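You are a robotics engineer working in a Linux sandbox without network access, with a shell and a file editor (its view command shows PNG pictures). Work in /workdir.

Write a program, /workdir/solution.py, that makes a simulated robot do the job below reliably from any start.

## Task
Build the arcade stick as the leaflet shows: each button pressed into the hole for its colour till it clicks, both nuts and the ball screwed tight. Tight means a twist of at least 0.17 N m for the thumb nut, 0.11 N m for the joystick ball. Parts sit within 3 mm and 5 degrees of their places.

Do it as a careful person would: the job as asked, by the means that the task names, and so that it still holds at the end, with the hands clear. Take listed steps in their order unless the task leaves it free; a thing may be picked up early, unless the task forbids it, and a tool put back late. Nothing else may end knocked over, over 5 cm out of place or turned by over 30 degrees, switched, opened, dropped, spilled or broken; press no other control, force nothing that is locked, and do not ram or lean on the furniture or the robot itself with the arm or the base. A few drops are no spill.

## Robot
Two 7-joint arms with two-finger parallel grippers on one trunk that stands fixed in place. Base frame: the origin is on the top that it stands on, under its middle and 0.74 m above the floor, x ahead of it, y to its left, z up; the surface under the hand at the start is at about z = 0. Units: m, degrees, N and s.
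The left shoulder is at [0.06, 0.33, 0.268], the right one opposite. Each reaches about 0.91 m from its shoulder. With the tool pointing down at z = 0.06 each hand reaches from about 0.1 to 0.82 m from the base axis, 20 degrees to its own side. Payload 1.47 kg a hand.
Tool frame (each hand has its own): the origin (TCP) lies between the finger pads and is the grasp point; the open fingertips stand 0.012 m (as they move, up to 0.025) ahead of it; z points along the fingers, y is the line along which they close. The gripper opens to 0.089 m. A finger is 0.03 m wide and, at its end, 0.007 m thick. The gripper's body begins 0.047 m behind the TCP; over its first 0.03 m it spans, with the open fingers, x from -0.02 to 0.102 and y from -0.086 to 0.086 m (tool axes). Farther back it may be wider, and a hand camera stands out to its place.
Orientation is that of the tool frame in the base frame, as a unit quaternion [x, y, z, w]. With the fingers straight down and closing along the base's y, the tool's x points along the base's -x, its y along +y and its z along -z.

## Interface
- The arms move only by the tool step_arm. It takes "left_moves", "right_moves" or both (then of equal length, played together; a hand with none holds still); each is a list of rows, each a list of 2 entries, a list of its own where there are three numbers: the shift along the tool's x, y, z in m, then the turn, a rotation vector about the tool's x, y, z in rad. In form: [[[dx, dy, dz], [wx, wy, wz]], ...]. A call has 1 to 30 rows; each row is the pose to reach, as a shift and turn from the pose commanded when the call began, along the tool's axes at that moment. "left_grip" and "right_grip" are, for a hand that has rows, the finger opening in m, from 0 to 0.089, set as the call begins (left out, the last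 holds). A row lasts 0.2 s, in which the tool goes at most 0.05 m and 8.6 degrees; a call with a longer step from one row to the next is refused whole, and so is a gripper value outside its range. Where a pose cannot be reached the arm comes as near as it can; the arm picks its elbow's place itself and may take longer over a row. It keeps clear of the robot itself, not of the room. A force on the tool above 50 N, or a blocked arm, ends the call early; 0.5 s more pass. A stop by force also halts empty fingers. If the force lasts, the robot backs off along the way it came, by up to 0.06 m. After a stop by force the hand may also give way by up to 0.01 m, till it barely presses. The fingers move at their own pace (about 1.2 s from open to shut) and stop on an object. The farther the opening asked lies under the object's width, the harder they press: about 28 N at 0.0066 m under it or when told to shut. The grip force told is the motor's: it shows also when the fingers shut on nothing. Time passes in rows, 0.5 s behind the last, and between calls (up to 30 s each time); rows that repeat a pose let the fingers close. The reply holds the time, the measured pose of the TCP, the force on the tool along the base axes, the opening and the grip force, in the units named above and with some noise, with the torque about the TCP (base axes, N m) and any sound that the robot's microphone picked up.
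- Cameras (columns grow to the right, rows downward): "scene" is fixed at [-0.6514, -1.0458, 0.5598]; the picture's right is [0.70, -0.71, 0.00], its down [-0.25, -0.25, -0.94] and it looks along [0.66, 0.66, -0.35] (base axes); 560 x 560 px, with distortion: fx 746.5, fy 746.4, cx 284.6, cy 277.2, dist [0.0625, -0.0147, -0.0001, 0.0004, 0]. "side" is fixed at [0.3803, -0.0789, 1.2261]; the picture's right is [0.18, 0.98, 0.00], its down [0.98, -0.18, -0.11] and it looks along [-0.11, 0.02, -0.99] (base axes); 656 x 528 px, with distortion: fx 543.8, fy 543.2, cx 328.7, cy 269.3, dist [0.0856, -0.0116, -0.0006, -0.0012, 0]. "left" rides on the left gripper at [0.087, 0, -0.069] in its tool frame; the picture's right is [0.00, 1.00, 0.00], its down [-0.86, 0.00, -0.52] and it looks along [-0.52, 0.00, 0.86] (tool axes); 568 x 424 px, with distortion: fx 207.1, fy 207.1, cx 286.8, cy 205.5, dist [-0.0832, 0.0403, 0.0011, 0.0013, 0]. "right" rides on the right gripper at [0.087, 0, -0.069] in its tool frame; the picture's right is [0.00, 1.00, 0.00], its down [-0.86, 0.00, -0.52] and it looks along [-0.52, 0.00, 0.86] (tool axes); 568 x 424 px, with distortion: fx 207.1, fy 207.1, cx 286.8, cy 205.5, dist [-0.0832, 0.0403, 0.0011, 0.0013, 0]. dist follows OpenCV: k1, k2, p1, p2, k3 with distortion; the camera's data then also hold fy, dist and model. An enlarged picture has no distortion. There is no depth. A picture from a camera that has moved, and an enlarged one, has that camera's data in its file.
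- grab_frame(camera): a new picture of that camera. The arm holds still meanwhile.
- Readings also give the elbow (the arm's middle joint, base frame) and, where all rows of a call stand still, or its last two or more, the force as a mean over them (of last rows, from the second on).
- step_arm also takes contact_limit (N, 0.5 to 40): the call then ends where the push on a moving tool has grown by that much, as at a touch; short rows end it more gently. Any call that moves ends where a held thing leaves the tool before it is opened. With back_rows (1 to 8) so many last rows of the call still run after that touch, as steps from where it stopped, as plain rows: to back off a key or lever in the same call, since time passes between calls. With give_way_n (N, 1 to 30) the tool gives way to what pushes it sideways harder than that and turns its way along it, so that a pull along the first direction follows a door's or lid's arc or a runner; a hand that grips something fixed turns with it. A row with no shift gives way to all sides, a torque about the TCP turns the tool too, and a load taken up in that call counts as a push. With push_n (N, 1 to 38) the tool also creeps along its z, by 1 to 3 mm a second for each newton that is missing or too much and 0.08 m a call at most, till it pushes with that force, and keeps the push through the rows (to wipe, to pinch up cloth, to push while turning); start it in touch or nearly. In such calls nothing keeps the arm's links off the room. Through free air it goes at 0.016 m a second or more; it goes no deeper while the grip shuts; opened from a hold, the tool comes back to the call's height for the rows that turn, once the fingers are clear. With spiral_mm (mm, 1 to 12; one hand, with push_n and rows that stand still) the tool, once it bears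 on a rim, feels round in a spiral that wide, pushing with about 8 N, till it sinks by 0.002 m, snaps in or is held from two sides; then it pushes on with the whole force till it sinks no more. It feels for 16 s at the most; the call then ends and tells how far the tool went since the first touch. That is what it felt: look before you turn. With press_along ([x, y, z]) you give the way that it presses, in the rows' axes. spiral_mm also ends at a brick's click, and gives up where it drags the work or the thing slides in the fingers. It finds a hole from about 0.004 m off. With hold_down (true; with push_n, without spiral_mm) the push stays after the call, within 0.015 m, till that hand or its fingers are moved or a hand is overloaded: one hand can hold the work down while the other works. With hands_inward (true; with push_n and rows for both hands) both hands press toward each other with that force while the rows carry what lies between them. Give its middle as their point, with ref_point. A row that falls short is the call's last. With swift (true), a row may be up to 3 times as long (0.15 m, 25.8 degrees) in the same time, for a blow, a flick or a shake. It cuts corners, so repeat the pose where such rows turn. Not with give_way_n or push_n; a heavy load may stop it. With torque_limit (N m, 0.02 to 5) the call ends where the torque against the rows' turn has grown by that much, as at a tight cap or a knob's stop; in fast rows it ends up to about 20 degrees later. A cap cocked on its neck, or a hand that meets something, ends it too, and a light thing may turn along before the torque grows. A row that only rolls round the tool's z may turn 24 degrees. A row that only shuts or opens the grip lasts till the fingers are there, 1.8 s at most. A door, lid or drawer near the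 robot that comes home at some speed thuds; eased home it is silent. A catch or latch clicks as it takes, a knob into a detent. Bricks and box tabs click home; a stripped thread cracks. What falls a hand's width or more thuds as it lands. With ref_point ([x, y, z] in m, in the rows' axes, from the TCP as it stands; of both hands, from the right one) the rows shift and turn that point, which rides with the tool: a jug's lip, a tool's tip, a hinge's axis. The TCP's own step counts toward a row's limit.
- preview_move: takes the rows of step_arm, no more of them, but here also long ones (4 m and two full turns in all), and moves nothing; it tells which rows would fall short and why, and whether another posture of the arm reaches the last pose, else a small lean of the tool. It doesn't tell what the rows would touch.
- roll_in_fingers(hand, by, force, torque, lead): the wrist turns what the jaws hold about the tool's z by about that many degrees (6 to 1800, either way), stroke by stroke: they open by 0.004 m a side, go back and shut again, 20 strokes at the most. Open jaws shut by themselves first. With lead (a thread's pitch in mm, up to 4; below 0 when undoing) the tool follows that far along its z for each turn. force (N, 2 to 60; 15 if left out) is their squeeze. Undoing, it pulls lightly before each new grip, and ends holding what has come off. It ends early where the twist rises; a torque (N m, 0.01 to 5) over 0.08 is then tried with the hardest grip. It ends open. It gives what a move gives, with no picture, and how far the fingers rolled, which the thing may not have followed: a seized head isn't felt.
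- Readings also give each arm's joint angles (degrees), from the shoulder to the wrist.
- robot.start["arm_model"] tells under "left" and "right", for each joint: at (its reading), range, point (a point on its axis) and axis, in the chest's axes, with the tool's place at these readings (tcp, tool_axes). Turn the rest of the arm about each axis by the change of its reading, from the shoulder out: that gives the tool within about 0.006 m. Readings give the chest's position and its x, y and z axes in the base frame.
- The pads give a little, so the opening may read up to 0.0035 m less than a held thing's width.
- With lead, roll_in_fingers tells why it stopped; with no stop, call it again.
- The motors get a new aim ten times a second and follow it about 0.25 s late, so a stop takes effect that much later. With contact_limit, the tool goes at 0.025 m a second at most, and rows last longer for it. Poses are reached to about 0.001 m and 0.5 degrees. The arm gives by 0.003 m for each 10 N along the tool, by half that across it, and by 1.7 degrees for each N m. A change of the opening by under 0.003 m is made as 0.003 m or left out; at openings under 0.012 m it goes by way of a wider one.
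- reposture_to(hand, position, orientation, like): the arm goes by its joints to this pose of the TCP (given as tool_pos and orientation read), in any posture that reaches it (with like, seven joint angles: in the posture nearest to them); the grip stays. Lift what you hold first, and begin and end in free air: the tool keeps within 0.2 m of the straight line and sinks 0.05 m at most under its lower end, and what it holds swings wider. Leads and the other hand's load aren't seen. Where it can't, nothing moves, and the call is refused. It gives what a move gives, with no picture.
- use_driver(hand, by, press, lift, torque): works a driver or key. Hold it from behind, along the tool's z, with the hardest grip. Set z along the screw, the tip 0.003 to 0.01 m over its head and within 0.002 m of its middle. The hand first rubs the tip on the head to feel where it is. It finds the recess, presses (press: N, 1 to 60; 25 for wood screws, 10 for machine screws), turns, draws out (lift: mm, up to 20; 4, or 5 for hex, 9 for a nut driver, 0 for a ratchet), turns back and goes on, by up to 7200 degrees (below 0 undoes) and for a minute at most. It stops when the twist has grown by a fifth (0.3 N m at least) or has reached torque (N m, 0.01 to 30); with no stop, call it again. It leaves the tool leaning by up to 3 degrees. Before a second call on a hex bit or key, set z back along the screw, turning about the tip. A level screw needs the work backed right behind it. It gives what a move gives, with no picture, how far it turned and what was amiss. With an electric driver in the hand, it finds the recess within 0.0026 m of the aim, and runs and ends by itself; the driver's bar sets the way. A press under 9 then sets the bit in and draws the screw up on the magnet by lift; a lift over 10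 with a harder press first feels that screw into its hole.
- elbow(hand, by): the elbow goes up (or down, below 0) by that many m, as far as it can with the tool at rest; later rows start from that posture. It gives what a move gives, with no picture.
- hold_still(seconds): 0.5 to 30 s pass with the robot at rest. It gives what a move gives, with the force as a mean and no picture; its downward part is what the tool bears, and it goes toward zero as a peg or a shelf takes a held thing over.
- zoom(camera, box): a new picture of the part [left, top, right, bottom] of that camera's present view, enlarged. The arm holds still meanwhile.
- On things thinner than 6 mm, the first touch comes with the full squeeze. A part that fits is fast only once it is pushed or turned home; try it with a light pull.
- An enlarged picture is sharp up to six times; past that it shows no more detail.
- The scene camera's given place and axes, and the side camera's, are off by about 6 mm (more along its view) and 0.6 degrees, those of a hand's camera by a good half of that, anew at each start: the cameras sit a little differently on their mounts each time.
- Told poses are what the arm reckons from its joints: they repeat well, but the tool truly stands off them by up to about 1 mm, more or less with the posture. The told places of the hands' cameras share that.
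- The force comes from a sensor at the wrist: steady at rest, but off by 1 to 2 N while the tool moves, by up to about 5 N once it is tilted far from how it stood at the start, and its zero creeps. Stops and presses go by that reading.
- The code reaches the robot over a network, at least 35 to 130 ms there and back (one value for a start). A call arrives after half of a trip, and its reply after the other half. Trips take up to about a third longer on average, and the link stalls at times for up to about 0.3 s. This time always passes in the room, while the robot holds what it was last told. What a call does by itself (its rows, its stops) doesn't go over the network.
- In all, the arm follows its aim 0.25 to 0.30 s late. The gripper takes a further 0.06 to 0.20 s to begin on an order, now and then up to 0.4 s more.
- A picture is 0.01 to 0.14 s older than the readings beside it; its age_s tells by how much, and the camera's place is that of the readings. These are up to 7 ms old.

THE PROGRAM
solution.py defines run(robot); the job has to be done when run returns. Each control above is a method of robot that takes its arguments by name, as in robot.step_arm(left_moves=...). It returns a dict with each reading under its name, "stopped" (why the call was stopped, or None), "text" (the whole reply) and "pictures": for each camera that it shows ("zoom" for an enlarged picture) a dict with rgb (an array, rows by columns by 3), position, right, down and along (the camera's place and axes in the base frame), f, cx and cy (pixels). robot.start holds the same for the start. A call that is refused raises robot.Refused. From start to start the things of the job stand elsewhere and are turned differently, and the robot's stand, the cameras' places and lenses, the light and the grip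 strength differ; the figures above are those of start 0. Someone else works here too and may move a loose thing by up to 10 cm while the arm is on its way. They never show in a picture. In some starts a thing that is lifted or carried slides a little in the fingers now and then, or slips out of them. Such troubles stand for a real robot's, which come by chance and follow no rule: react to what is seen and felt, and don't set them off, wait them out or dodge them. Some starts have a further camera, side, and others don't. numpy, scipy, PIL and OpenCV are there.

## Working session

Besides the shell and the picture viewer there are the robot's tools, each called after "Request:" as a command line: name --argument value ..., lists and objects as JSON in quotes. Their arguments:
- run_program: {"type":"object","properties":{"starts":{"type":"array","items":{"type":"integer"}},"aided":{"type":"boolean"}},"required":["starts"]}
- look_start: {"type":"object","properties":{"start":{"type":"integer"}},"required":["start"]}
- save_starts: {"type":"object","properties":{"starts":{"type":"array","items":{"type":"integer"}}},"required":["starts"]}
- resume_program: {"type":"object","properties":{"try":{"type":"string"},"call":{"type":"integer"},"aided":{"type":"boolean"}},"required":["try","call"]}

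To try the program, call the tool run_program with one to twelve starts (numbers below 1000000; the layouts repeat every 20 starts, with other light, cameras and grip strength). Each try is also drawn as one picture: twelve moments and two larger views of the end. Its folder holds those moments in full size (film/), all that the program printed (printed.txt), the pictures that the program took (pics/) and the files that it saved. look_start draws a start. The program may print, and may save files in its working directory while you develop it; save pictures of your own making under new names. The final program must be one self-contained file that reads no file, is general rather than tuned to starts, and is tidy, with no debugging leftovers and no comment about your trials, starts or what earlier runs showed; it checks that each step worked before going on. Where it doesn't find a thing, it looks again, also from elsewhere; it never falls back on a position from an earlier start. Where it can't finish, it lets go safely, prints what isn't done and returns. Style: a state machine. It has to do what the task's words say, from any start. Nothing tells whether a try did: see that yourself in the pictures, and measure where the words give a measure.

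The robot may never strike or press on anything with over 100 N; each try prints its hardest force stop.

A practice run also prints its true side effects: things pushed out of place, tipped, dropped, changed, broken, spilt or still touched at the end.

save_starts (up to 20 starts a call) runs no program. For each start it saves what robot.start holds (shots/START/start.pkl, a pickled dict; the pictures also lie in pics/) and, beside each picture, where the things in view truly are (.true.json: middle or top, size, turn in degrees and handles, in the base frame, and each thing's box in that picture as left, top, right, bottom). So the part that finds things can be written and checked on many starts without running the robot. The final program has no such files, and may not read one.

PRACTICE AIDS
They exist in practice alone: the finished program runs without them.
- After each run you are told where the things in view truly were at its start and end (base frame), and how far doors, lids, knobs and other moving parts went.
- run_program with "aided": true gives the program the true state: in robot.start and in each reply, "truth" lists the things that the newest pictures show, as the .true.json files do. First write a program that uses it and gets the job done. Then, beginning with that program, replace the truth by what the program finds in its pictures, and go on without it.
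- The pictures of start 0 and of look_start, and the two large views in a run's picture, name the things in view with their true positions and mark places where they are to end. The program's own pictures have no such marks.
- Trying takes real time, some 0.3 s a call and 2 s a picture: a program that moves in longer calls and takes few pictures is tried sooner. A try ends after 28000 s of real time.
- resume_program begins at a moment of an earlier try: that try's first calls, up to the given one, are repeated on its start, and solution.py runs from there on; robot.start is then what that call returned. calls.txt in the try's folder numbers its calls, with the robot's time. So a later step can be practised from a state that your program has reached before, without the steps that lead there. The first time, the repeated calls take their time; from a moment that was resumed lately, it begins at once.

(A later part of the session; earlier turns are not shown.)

```bash
cd /workdir && ls && ls src && wc -l src/* && cp -r src bak/src_046
```

```text
bak
base.py
build.py
cam.py
dev.py
dev_head.py
exp.py
exp1.py
exp_full1.py
exph.py
h1.py
h2.py
h_drop.py
lg.sh
m1.py
m2.py
measure.py
mkexp.sh
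mont.py
my
off.py
pics
plot.py
runs
shots
slips.py
solution.py
src
start0
sub.py
t1.py
t2.py
t3.py
t4.py
t5.py
t6.py
t7.py
t8.py
t9.py
truths.py
s1_geom.py
s2_models.py
s3_arm.py
s4_see.py
s5_scene.py
s6_plan.py
s7_pilot.py
s8_job.py
   482 src/s1_geom.py
   276 src/s2_models.py
   268 src/s3_arm.py
   274 src/s4_see.py
   112 src/s5_scene.py
   272 src/s6_plan.py
   205 src/s7_pilot.py
   549 src/s8_job.py
  2438 total
```

```bash
cd /workdir && cat src/s8_job.py
```

```text
# ---------------------------------------------------------------- the job

class State(Enum):
    PREPARE = auto()
    CALIBRATE = auto()
    SURVEY = auto()
    MAKE_ROOM = auto()
    CHOOSE = auto()
    SEARCH = auto()
    FIND_BORE = auto()
    APPROACH = auto()
    LOCATE = auto()
    PICK = auto()
    CARRY = auto()
    SET_DOWN = auto()
    ALIGN = auto()
    INSERT = auto()
    LOWER = auto()
    PRESS = auto()
    THREAD = auto()
    TIGHTEN = auto()
    COME_BACK = auto()
    CHECK = auto()
    RECOVER = auto()
    STOP = auto()
    DONE = auto()


# Heights of a part's foot over its seat in mm: for each look on its way in, and once it has entered.
WAY_IN = {BOARD: ([16], 1.8), JOYSTICK: ([14], 2.5), PANEL: ([48, 19], 2.5), THUMB_NUT: ([15], 6.5),
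          SHAFT_SLEEVE: ([47], 2.5), DUST_WASHER: ([42, 28], 2.5), BALL: ([13], 4.8),
          **{kind: ([26], 16) for kind in (START, *BUTTONS.values())}}
# What is tried, in mm along the panel's x and y and in degrees, till it goes over both studs.
PANEL_SHIFTS = [(0, 0, 0), (0, 0.8, 0), (0, -0.8, 0), (0.8, 0, 0), (-0.8, 0, 0), (0, 0, 0.3), (0, 0, -0.3)]
STUD_BERTH = 0.152  # from an arm's base; nearer to it the hand has little room to turn
PATIENCE = 14


class Job:
    """The state machine. Each state is a method that returns the next state; any Trouble leads to RECOVER."""

    def __init__(self, robot):
        self.arms = [Arm(robot, name) for name in ("left", "right")]
        self.scene = Scene([arm.base for arm in self.arms])
        self.planner = Planner(self.arms, self.scene)
        self.pilot = Pilot(self.planner)
        self.scout = Scout(self.pilot)
        self.state, self.interrupted = State.PREPARE, None
        self.troubles = 0
        self.steps = []
        self.part = self.move = None
        self.grip = None  # the tool's pose in the frame of the held part
        self.goal = None  # where that part is to go; in the case's frame if it is a seat
        self.tries = self.detours = 0  # in this grip: at the seat, and to another place
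        self.last_seen = None  # where the part of this step was last
        self.panel_rest = None  # where the panel lay
        self.ball_is_askew = False

    def run(self):
        while self.state is not State.DONE:
            try:
                self.state = getattr(self, self.state.name.lower())()
            except Trouble as trouble:
                print(f"{self.state.name}: {trouble}")
                if self.state not in (State.RECOVER, State.COME_BACK):
                    self.interrupted = self.state
                self.state = State.RECOVER

    @property
    def arm(self):
        return self.move.arm

    @property
    def kind(self):
        return self.part.kind

    @property
    def step(self):
        return self.steps[len(self.scene.seated)]

    @property
    def held(self):
        """The pose of the part in the hand."""
        return self.arm.tool @ self.grip.inverse()

    @property
    def holds(self):
        """Whether the fingers are shut on the part, and not on something else."""
        return self.arm.holds and abs(self.arm.width - self.move.grasp.width) < 4 * MM

    @property
    def target(self):
        return self.scene.case @ self.goal if self.move.seats else self.goal

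    @property
    def height(self):
        """Of the held part over its target."""
        return self.held.p[2] - self.target.p[2]

    # ------------------------------------------------------------ getting to know the table

    def prepare(self):
        for arm in self.arms:
            azimuth, radius, _ = arm.bearing(arm.aim)
            arm.move(Pose(arm.polar(azimuth, min(radius, 0.38), LOOKOUT_Z).p, arm.aim.R))
        for arm, side in zip(self.arms, (1, -1)):
            for azimuth in (-65, -35, -80, -10):
                if self.pilot.visit(arm, arm.polar(side * azimuth, 0.36, LOOKOUT_Z, 0, 22)):
                    self.scene.case = find_case(arm.look())
                    if self.scene.case is not None:
                        return State.CALIBRATE
        raise Trouble("the case is not in sight")

    def calibrate(self):
        """Each camera's offset and colour cast, from views all round the case."""
        for arm in self.arms:
            azimuth, radius, _ = arm.bearing(self.scene.case)
            radius = np.clip(radius, 0.27, 0.56)
            while gap(arm.polar(azimuth, radius, 0).p, self.planner.other(arm).base) < 0.28:
                radius -= 0.02
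            views = []
            for turn, z in ((0, 0.24), (120, 0.24), (60, 0.15), (-60, 0.15), (-120, 0.24), (90, 0.2), (-90, 0.2)):
                lookout = arm.polar(azimuth, radius, z, turn)
                if len(views) < 5 + self.troubles and self.pilot.visit(arm, lookout, at_once=bool(views)):
                    views.append(arm.look())
            arm.mount, self.scene.case = measure_mount(views, self.scene.case)
            arm.gains = table_gains(views, self.scene.case)
        self.scene.erase(self.scene.case, [CASE])
        return State.SURVEY

    def survey(self):
        for arm in self.arms[::-1]:
            for lookout in self.scout.lookouts(arm):
                if self.pilot.visit(arm, lookout):
                    self.scout.look(arm)
        if self.scout.hues is None and not self.scout.search(lambda: self.scout.hues, self.scene.case.p):
            print("The leaflet's colour plan can't be read.")
            return State.STOP
        self.steps = leaflet_steps(self.scout.hues)
        return State.MAKE_ROOM

    def make_room(self):
        """Slides the case out by its far wall if a stud stands too near an arm's base for the hand to turn there."""
        scene = self.scene
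        studs = [scene.case @ step.pose for step in self.steps if step.kind is THUMB_NUT]
        radius, arm = min(((gap(stud.p, arm.base), arm) for stud in studs for arm in self.arms), key=lambda entry: entry[0])
        if radius > STUD_BERTH - 8 * MM:
            return State.CHOOSE
        wall = min((pinch(tool_at([0, 77 * MM, 32 * MM], yaw), 6 * MM) for yaw in (0, 180)),
                   key=lambda grasp: abs(arm.bearing(scene.case @ grasp.tool)[2]))
        self.pilot.travel(arm, scene.case @ wall.tool, 90 * MM, opening=wall.opening)
        self.measure_case([arm.look()])
        arm.move((scene.case @ wall.tool).raised(30 * MM))
        if arm.feel(scene.case @ wall.tool, 6):
            arm.grip(0)
            moved = scene.case @ flat(0, min(STUD_BERTH - radius, 30 * MM), 0) @ wall.tool
            arm.glide([arm.aim.raised(5 * MM), moved.raised(5 * MM), moved], contact_limit=35)
            scene.case = flat(*(arm.tool @ wall.tool.inverse()).p[:2], scene.case.p[2], scene.case.yaw)
            arm.grip(wall.opening)
        arm.move(arm.aim.raised(90 * MM), speed=0.1)
        self.measure_case([arm.look()])
        return State.CHOOSE

    def search(self):
        """Looks for the part of this step: round where it was last, and everywhere if no other of its kind is at hand."""
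        kind, scout = self.step.kind, self.scout
        scout.lost, scout.dismissed = kind, []
        if self.last_seen is not None:
            scout.search_round(Part(kind, self.scene.case @ self.step.pose), self.last_seen)
        if not self.candidates() and not scout.search(self.candidates, self.scene.case.p if self.last_seen is None else self.last_seen):
            print(f"No {kind.name} is to be found.")
            return State.STOP
        return State.FIND_BORE if kind is BALL else State.CHOOSE

    def find_bore(self):
        """A ball that hides its bore counts as upright; if that has proved wrong, it is given a quarter turn."""
        ball = self.candidates()[0]
        if not self.scout.find_bore(ball) and self.ball_is_askew:
            ball.pose = Pose(ball.pose(2 * BALL_CENTRE), tipped(0, 180))
        self.ball_is_askew = False
        return State.CHOOSE

    # ------------------------------------------------------------ fetching a part

    def choose(self):
        if len(self.scene.seated) == len(self.steps):
            return State.STOP
        parts, seat = self.candidates(), self.scene.case @ self.step.pose
        if not parts:
            return State.SEARCH
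        if self.step.kind in LAID_IN and self.sits(parts[0].pose, self.step.kind, seat):
            self.scene.loose.remove(parts[0])
            return self.next_step()
        parts = [part for part in parts if self.scene.over_case(part.pose.p)] or parts
        hides_its_seat = self.step.kind is PANEL and self.scene.over_case(parts[0].pose.p)
        plans = [(self.planner.plan(part, self.panel_rest if hides_its_seat else seat, not hides_its_seat), part) for part in parts]
        plans = [(move, part) for move, part in plans if move is not None]
        if not plans:
            self.scene.loose = [part for part in self.scene.loose if part not in parts]
            self.last_seen, self.planner.failed = parts[0].pose.p, []
            raise Trouble(f"no grip brings the {self.step.kind.name} to its seat")
        self.move, self.part = min(plans, key=lambda plan: plan[0].cost)
        self.part.pose, self.last_seen = self.move.start, self.move.start.p
        self.goal = self.scene.case.inverse() @ self.move.goal if self.move.seats else self.move.goal
        return State.APPROACH

    def approach(self):
        arm, grasp = self.arm, self.move.grasp
        if self.kind is PANEL and self.move.seats:
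            self.panel_rest = self.part.pose
            self.sight_studs()
        height = (60 if self.kind is PANEL else 90) * MM
        self.pilot.travel(arm, self.part.pose @ grasp.tool, height, grasp.stance, opening=grasp.opening)
        return State.LOCATE

    def locate(self):
        """Looks round, and measures the part from two heights."""
        kind, part = self.kind, self.part
        self.scout.look(self.arm)
        blockers = self.scene.assembly()
        views = [self.close_up(part.pose, 20 * MM)]
        guesses = either_way(part.pose) if kind in (BOARD, PANEL) else [part.pose]
        fit = best_fit(kind.model, guesses, views, lying_freedom(kind, part.pose), 6 * MM, blockers)
        if fit.support > 0.5 and difference(fit.pose, part.pose)[1] > 90:
            part.pose = fit.pose
            return State.CHOOSE
        if fit.support > 0.5:
            self.arm.move((fit.pose @ self.move.grasp.tool).raised((25 if kind is PANEL else 35) * MM), contact_limit=8)
            views.append(self.close_up(fit.pose, 12 * MM))
            fit = fit_model(kind.model, fit.pose, views, lying_freedom(kind, part.pose), 2.5 * MM, blockers)
        self.scene.loose = [other for other in self.scene.loose if other is not part]
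        if fit.support <= 0.5:
            raise Trouble(f"the {kind.name} is not where it was")
        part.pose = fit.pose
        return State.PICK

    def pick(self):
        arm, grasp = self.arm, self.move.grasp
        tool, load = self.part.pose @ grasp.tool, arm.reading("ft_force")[2]
        if not arm.feel(tool, 6) and difference(arm.tool, tool)[0] > 2 * MM:
            raise Trouble(f"the fingers met something on their way to the {self.kind.name}")
        arm.grip(grasp.shut)
        if not arm.holds or abs(arm.width - grasp.width) > 6 * MM:
            raise Trouble(f"the fingers did not close on the {self.kind.name} as meant")
        self.tries, self.detours, grasp.width = 0, 0, arm.width
        if on_thread(self.part, self.target) and self.is_fast():
            self.grip = grasp.tool
            return State.TIGHTEN
        if not arm.feel(arm.aim.raised((7 if self.kind in SMALL_KINDS else 12) * MM), 12) or arm.reading("ft_force")[2] < load - 7:
            raise Trouble(f"the {self.kind.name} does not come up freely")
        self.grip = grasp.tool
        self.measure_grip([self.close_up(self.held, 12 * MM)])
        return State.CARRY

    def carry(self):
        height = WAY_IN[self.kind][0][0] if self.move.seats else 14
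        self.pilot.travel(self.arm, self.target @ self.grip, height * MM, self.move.grasp.stance, (self.part, self.grip))
        return State.ALIGN if self.move.seats else State.SET_DOWN

    def set_down(self):
        self.arm.feel((self.target @ self.grip).raised(-8 * MM), 4)
        self.expect_hold()
        self.last_seen = self.held(self.kind.middle)
        self.let_go()
        return State.SEARCH

    # ------------------------------------------------------------ putting it in

    def align(self):
        """Measures the seat and the part in the hand, and centres the one over the other."""
        for height in WAY_IN[self.kind][0]:
            self.arm.move((self.target @ self.grip).raised(height * MM), speed=0.05)
            self.expect_hold()
            if self.kind is PANEL:
                self.measure_grip(self.stud_views(self.held))
            else:
                views = [self.arm.look(), self.arm.zoom(np.vstack([self.held(self.kind.skin), self.target.p]), 20 * MM)]
                self.measure_grip(views[1:])
                self.measure_case(views)
            if gap(self.held.p, self.target.p) > 6 * MM:
                return State.CARRY
            self.arm.move((self.target @ self.grip).raised((height - 2) * MM), speed=0.03)
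        return State.LOWER if self.kind is PANEL else State.INSERT

    def lower(self):
        """A stud that misses its hole tips the panel in the fingers; each such touch weakens the grip."""
        arm, firm = self.arm, self.arm.width
        for x, y, yaw in PANEL_SHIFTS:
            if self.sinks(self.target @ flat(x * MM, y * MM, 0, yaw) @ self.grip):
                arm.feel(arm.aim.raised(-14 * MM), 4)
                break
            if not self.holds or arm.width < firm - 2 * MM:
                break
        return State.CHECK

    def insert(self):
        arm, entered = self.arm, WAY_IN[self.kind][1] * MM
        self.tries += 1
        arm.clicks = 0
        arm.feel((self.target @ self.grip).raised(-4 * MM), 5)
        self.expect_hold()
        if self.height > entered:
            arm.push([arm.aim] * 3, 8, spiral_mm=2.5)
            self.expect_hold()
        if self.height > entered:
            raise Trouble(f"the {self.kind.name} stands {self.height / MM:.1f} mm over its seat")
        return State.CHECK if self.kind in LAID_IN else State.THREAD if self.kind in TIGHT else State.PRESS

    def press(self):
        for force in (14, 22, 30, 38, 38):
            if not self.arm.clicks:
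                self.arm.push([self.arm.aim] * 8, force, give_way_n=3)
        if not self.arm.clicks and not self.is_fast():
            raise Trouble(f"the {self.kind.name} does not click")
        return State.CHECK

    def thread(self):
        """Turns the part under a light push, stroke by stroke, till its thread has caught."""
        arm, turned = self.arm, 0
        while turned < 640:
            if not arm.holds:
                self.turn_back(look=True)
                arm.grip(0)
                self.expect_hold()
            axis, stroke = Pose([self.grip.inverse().p[0], 0, 0]), self.stroke()
            arm.push([arm.aim @ axis @ flat(0, 0, 0, turn) @ axis.inverse() for turn in range(8, stroke + 1, 8)], 4)
            turned += stroke
            if self.is_fast():
                return State.TIGHTEN
            arm.feel(arm.aim.raised(-12 * MM), 3)
            arm.grip(self.move.grasp.width + 10 * MM)
        arm.grip(0)
        raise Trouble(f"the thread of the {self.kind.name} does not catch")

    def tighten(self):
        strokes = []
        while sum(strokes) < 4000:
            self.turn_back(look=len(strokes) % 3 == 0)
            strokes.append(self.stroke())
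            if self.arm.roll(strokes[-1], TIGHT[self.kind]):
                return State.CHECK
        raise Trouble(f"the {self.kind.name} does not get tight")

    def come_back(self):
        """Leaves a part on its thread and returns to it in a fresh posture."""
        arm, grasp = self.arm, self.move.grasp
        part = flat(*self.target.p[:2], np.clip(self.held.p[2] - self.target.p[2], 0, 5 * MM) + self.target.p[2], self.target.yaw)
        arm.grip(grasp.width + 10 * MM)
        self.pilot.travel(arm, part @ grasp.tool, 35 * MM, grasp.stance, opening=grasp.opening)
        self.centre_on(part)
        return self.interrupted

    def check(self):
        """Lets go and sees whether the part sits in its seat; where it doesn't show well, from other sides too."""
        arm, kind = self.arm, self.kind
        self.let_go()
        self.last_seen = self.target.p
        for lookout in [None] + self.scout.lookouts_over(self.target.p, arm):
            if lookout is None or self.pilot.visit(arm, lookout):
                if lookout is not None and kind is not PANEL:
                    self.measure_case([arm.look()])
                view = self.close_up(self.target, 20 * MM)
                fit = fit_model(kind.model, self.target, [view], lying_freedom(kind, self.target), 4 * MM, self.scene.assembly())
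                if fit.support > 0.3 and self.sits(fit.pose, kind, self.target):
                    return self.next_step()
        raise Trouble(f"the {kind.name} does not sit in its seat")

    # ------------------------------------------------------------ when something goes wrong, and the end

    def recover(self):
        self.troubles += 1
        if self.troubles > PATIENCE:
            return State.STOP
        if self.interrupted in (State.PREPARE, State.CALIBRATE):
            return State.PREPARE
        if not self.steps:
            return State.SURVEY
        if self.interrupted in (State.MAKE_ROOM, State.CHOOSE, State.SEARCH, State.FIND_BORE):
            return State.CHOOSE
        arm = self.arm
        if self.grip is None:
            if self.interrupted in (State.APPROACH, State.LOCATE, State.PICK):
                self.planner.failed.append((arm, self.part.pose @ self.move.grasp.tool))
        elif self.interrupted is State.TIGHTEN or self.interrupted is State.THREAD and not arm.holds:
            return State.COME_BACK
        elif self.holds and self.back_off():
            return self.retreat()
        else:
            self.last_seen, self.grip = self.held(self.kind.middle), None
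        if arm.width < self.move.grasp.opening - 5 * MM:
            arm.grip(max(arm.width + 4 * MM, release_opening(self.kind, self.move.grasp)))
        arm.glide([arm.aim.raised(np.clip(0.14 - arm.aim.p[2], 0.005, 0.06))], speed=0.1)
        return State.SEARCH if self.scene.lacks(self.kind) else State.CHOOSE

    def back_off(self):
        """Lifts the held part clear of its seat; tells whether it came up."""
        over_seat = self.move.seats and gap(self.held.p, self.target.p) < 20 * MM
        rise = WAY_IN[self.kind][0][0] * MM - self.height if over_seat else 0.0
        return self.arm.feel(self.arm.aim.raised(max(rise, 6 * MM)), 8) and self.holds

    def retreat(self):
        """With the part still in the hand: tries its seat again, or puts it down for a new grip."""
        arm = self.arm
        at_seat = self.interrupted in (State.INSERT, State.PRESS, State.THREAD)
        if at_seat and self.tries < 3:
            return State.ALIGN
        self.detours += 1
        if self.detours > 2:
            self.goal = self.held.raised(-self.held.p[2])
            return State.SET_DOWN
        self.ball_is_askew = at_seat and self.kind is BALL
        self.planner.failed.append((arm, self.target @ self.grip))
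        rest = self.panel_rest if self.kind is PANEL else self.planner.rest_near(self.part, arm, self.move.grasp)
        self.move, self.goal = replace(self.move, seats=False), rest
        return State.CARRY

    def stop(self):
        for arm in self.arms:
            try:
                if arm.holds:
                    arm.feel(arm.aim.raised(-arm.aim.p[2]), 4)
                    arm.grip(arm.width + 10 * MM)
                self.pilot.park(arm)
            except Trouble as trouble:
                print(f"STOP: {trouble}")
        missing = [step.kind.name for step in self.steps[len(self.scene.seated):]] if self.steps else ["every part"]
        print("Not done: " + ", ".join(missing) if missing else "The arcade stick is built.")
        return State.DONE

    # ------------------------------------------------------------ what several states do

    def candidates(self):
        return [part for part in self.scene.loose if part.kind is self.step.kind]

    @staticmethod
    def sits(pose, kind, seat):
        """Whether a part at that pose is in its seat."""
        distance, angle = min((difference(pose, same) for same in kind.same_poses(seat)), key=lambda apart: apart[1])
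        return distance < 3.5 * MM and (pose.tilt if kind in SMALL_KINDS else angle) < 4

    def next_step(self):
        self.scene.seated.append(self.step)
        self.troubles, self.planner.failed, self.last_seen, self.scout.lost = 0, [], None, None
        return State.CHOOSE

    def close_up(self, pose, margin):
        return self.arm.look() if self.kind is PANEL else self.arm.zoom(pose(self.kind.skin), margin)

    def expect_hold(self):
        if not self.holds:
            raise Trouble(f"the {self.kind.name} has left the fingers")

    def measure_grip(self, views):
        """Where the part sits in the fingers; a round one counts as tilted only if that fits clearly better."""
        self.expect_hold()
        guess, kind, blockers = self.held, self.kind, self.scene.assembly()
        if kind in SMALL_KINDS:
            guess = self.arm.tool @ Pose(self.grip.p, self.move.grasp.tool.R).inverse()
            fit = fit_model(kind.model, guess, views, freedom((4, 0.7, 3), (0, 0, 0)), 5 * MM, blockers)
            if kind is not BALL:
                tilted = fit_model(kind.model, self.held, views, freedom((4, 0.7, 3), (0, 8, 0)), 5 * MM, blockers)
                if difference(tilted.pose, guess)[1] > 3 and tilted.count > 1.15 * fit.count:
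                    fit = tilted
        else:
            fit = fit_model(kind.model, guess, views, freedom((4, 4, 4), (3, 3, 3)), 5 * MM, blockers)
        if fit.support < 0.4:
            raise Trouble(f"the {kind.name} doesn't sit in the fingers as it should")
        self.grip = fit.pose.inverse() @ self.arm.tool

    def measure_case(self, views):
        """By its rim and floor while it is open, later by the panel; if it has been moved, all round its place."""
        scene = self.scene
        model, level = (panel_model, PANEL_Z * MM) if scene.covered else (case_model, 0.0)
        blockers = [body for body in scene.assembly()[1:] if body[1] is not PANEL.hull]
        blockers += [(self.held, self.kind.hull)] if self.grip is not None else []
        guess = flat(*scene.case.p[:2], level, scene.case.yaw)
        fit = fit_model(model, guess, views, freedom((3, 3, 2), (0, 0, 1)), 4 * MM, blockers)
        if fit.support < 0.35:
            shifts = itertools.product(np.arange(-0.1, 0.11, 0.02), repeat=2)
            guesses = [guess @ flat(*shift) for shift in shifts]
            fit = best_fit(model, guesses, views[:1], freedom((10, 10, 1), (0, 0, 5)), 12 * MM, blockers)
        if fit.support < 0.35:
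            raise Trouble("the case is not where it was")
        scene.case = fit.pose.raised(-level)

    def sight_studs(self):
        """The panel will hide its seat: so that is measured first, from where the hand will hold the panel over it."""
        arm, grasp, scene = self.arm, self.move.grasp, self.scene
        self.pilot.travel(arm, self.target @ grasp.tool, 60 * MM, grasp.stance, opening=grasp.opening)
        self.measure_case([arm.look()])
        arm.move((self.target @ grasp.tool).raised(WAY_IN[PANEL][0][-1] * MM), contact_limit=8)
        fit = fit_model(case_model, scene.case, self.stud_views(self.target), freedom((3, 3, 3), (1, 1, 1)), 2.5 * MM, scene.assembly()[1:])
        if fit.support > 0.5:
            self.goal = scene.case.inverse() @ fit.pose @ self.step.pose

    def sinks(self, seated):
        """Lowers the panel a millimetre at a time; tells whether it gets over the studs' tips without a touch."""
        arm = self.arm
        arm.move(arm.aim.raised(seated.p[2] + 17 * MM - arm.aim.p[2]), seated.raised(17 * MM), speed=0.02)
        width, load = arm.width, arm.reading("ft_force")[2]
        return all(arm.play([seated.raised(height * MM)] * 3) and abs(arm.width - width) < 0.4 * MM
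                   and arm.reading("ft_force")[2] < load + 1.5 for height in range(15, 9, -1))

    def stud_views(self, panel):
        return [self.arm.look()] + [self.arm.zoom(panel(HOLES[at].skin()), 35 * MM) for at in STUDS_AT]

    def is_fast(self):
        """Whether the held part stays in its seat under a light pull."""
        came_off = any(self.arm.feel(self.arm.aim.raised(5 * MM), 4) for _ in range(2))
        self.expect_hold()
        return not came_off

    def turn_back(self, look):
        """Opens the fingers and takes them back for a new stroke."""
        arm = self.arm
        if arm.holds:
            arm.grip(self.move.grasp.width + 10 * MM)
        arm.spin(arm.room_to_spin(wrap(self.target.yaw - tool_yaw(arm.aim) - 135) + 135))
        if abs(arm.reading("joint angles")[2]) > 35 and self.move.grasp.stance == USUAL:
            arm.raise_elbow()
        if look:
            self.centre_on(flat(*self.held.p, tool_yaw(arm.aim)))

    def stroke(self):
        """How far the hand can screw on from where it stands."""
        degrees = round(-self.arm.room_to_spin(-THREAD_STROKE))
        if degrees < 24:
            raise Trouble(f"the hand has no room to turn the {self.kind.name}")
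        return degrees

    def centre_on(self, guess):
        """Sets the open fingers round the part that stands on its thread."""
        fit = fit_model(self.kind.model, guess, [self.close_up(guess, 12 * MM)], freedom((2, 2, 2), (0, 0, 0)), 4 * MM)
        if fit.support < 0.5:
            self.grip = None
            raise Trouble(f"the {self.kind.name} is not on its thread")
        self.grip = self.move.grasp.tool
        self.arm.feel(fit.pose @ self.grip, 6)

    def let_go(self):
        self.arm.grip(max(self.arm.width, release_opening(self.kind, self.move.grasp)))
        self.grip = None
        self.arm.glide([self.arm.aim.raised((45 if self.kind in SMALL_KINDS else 80) * MM)], speed=0.1)


def run(robot):
    Job(robot).run()
```

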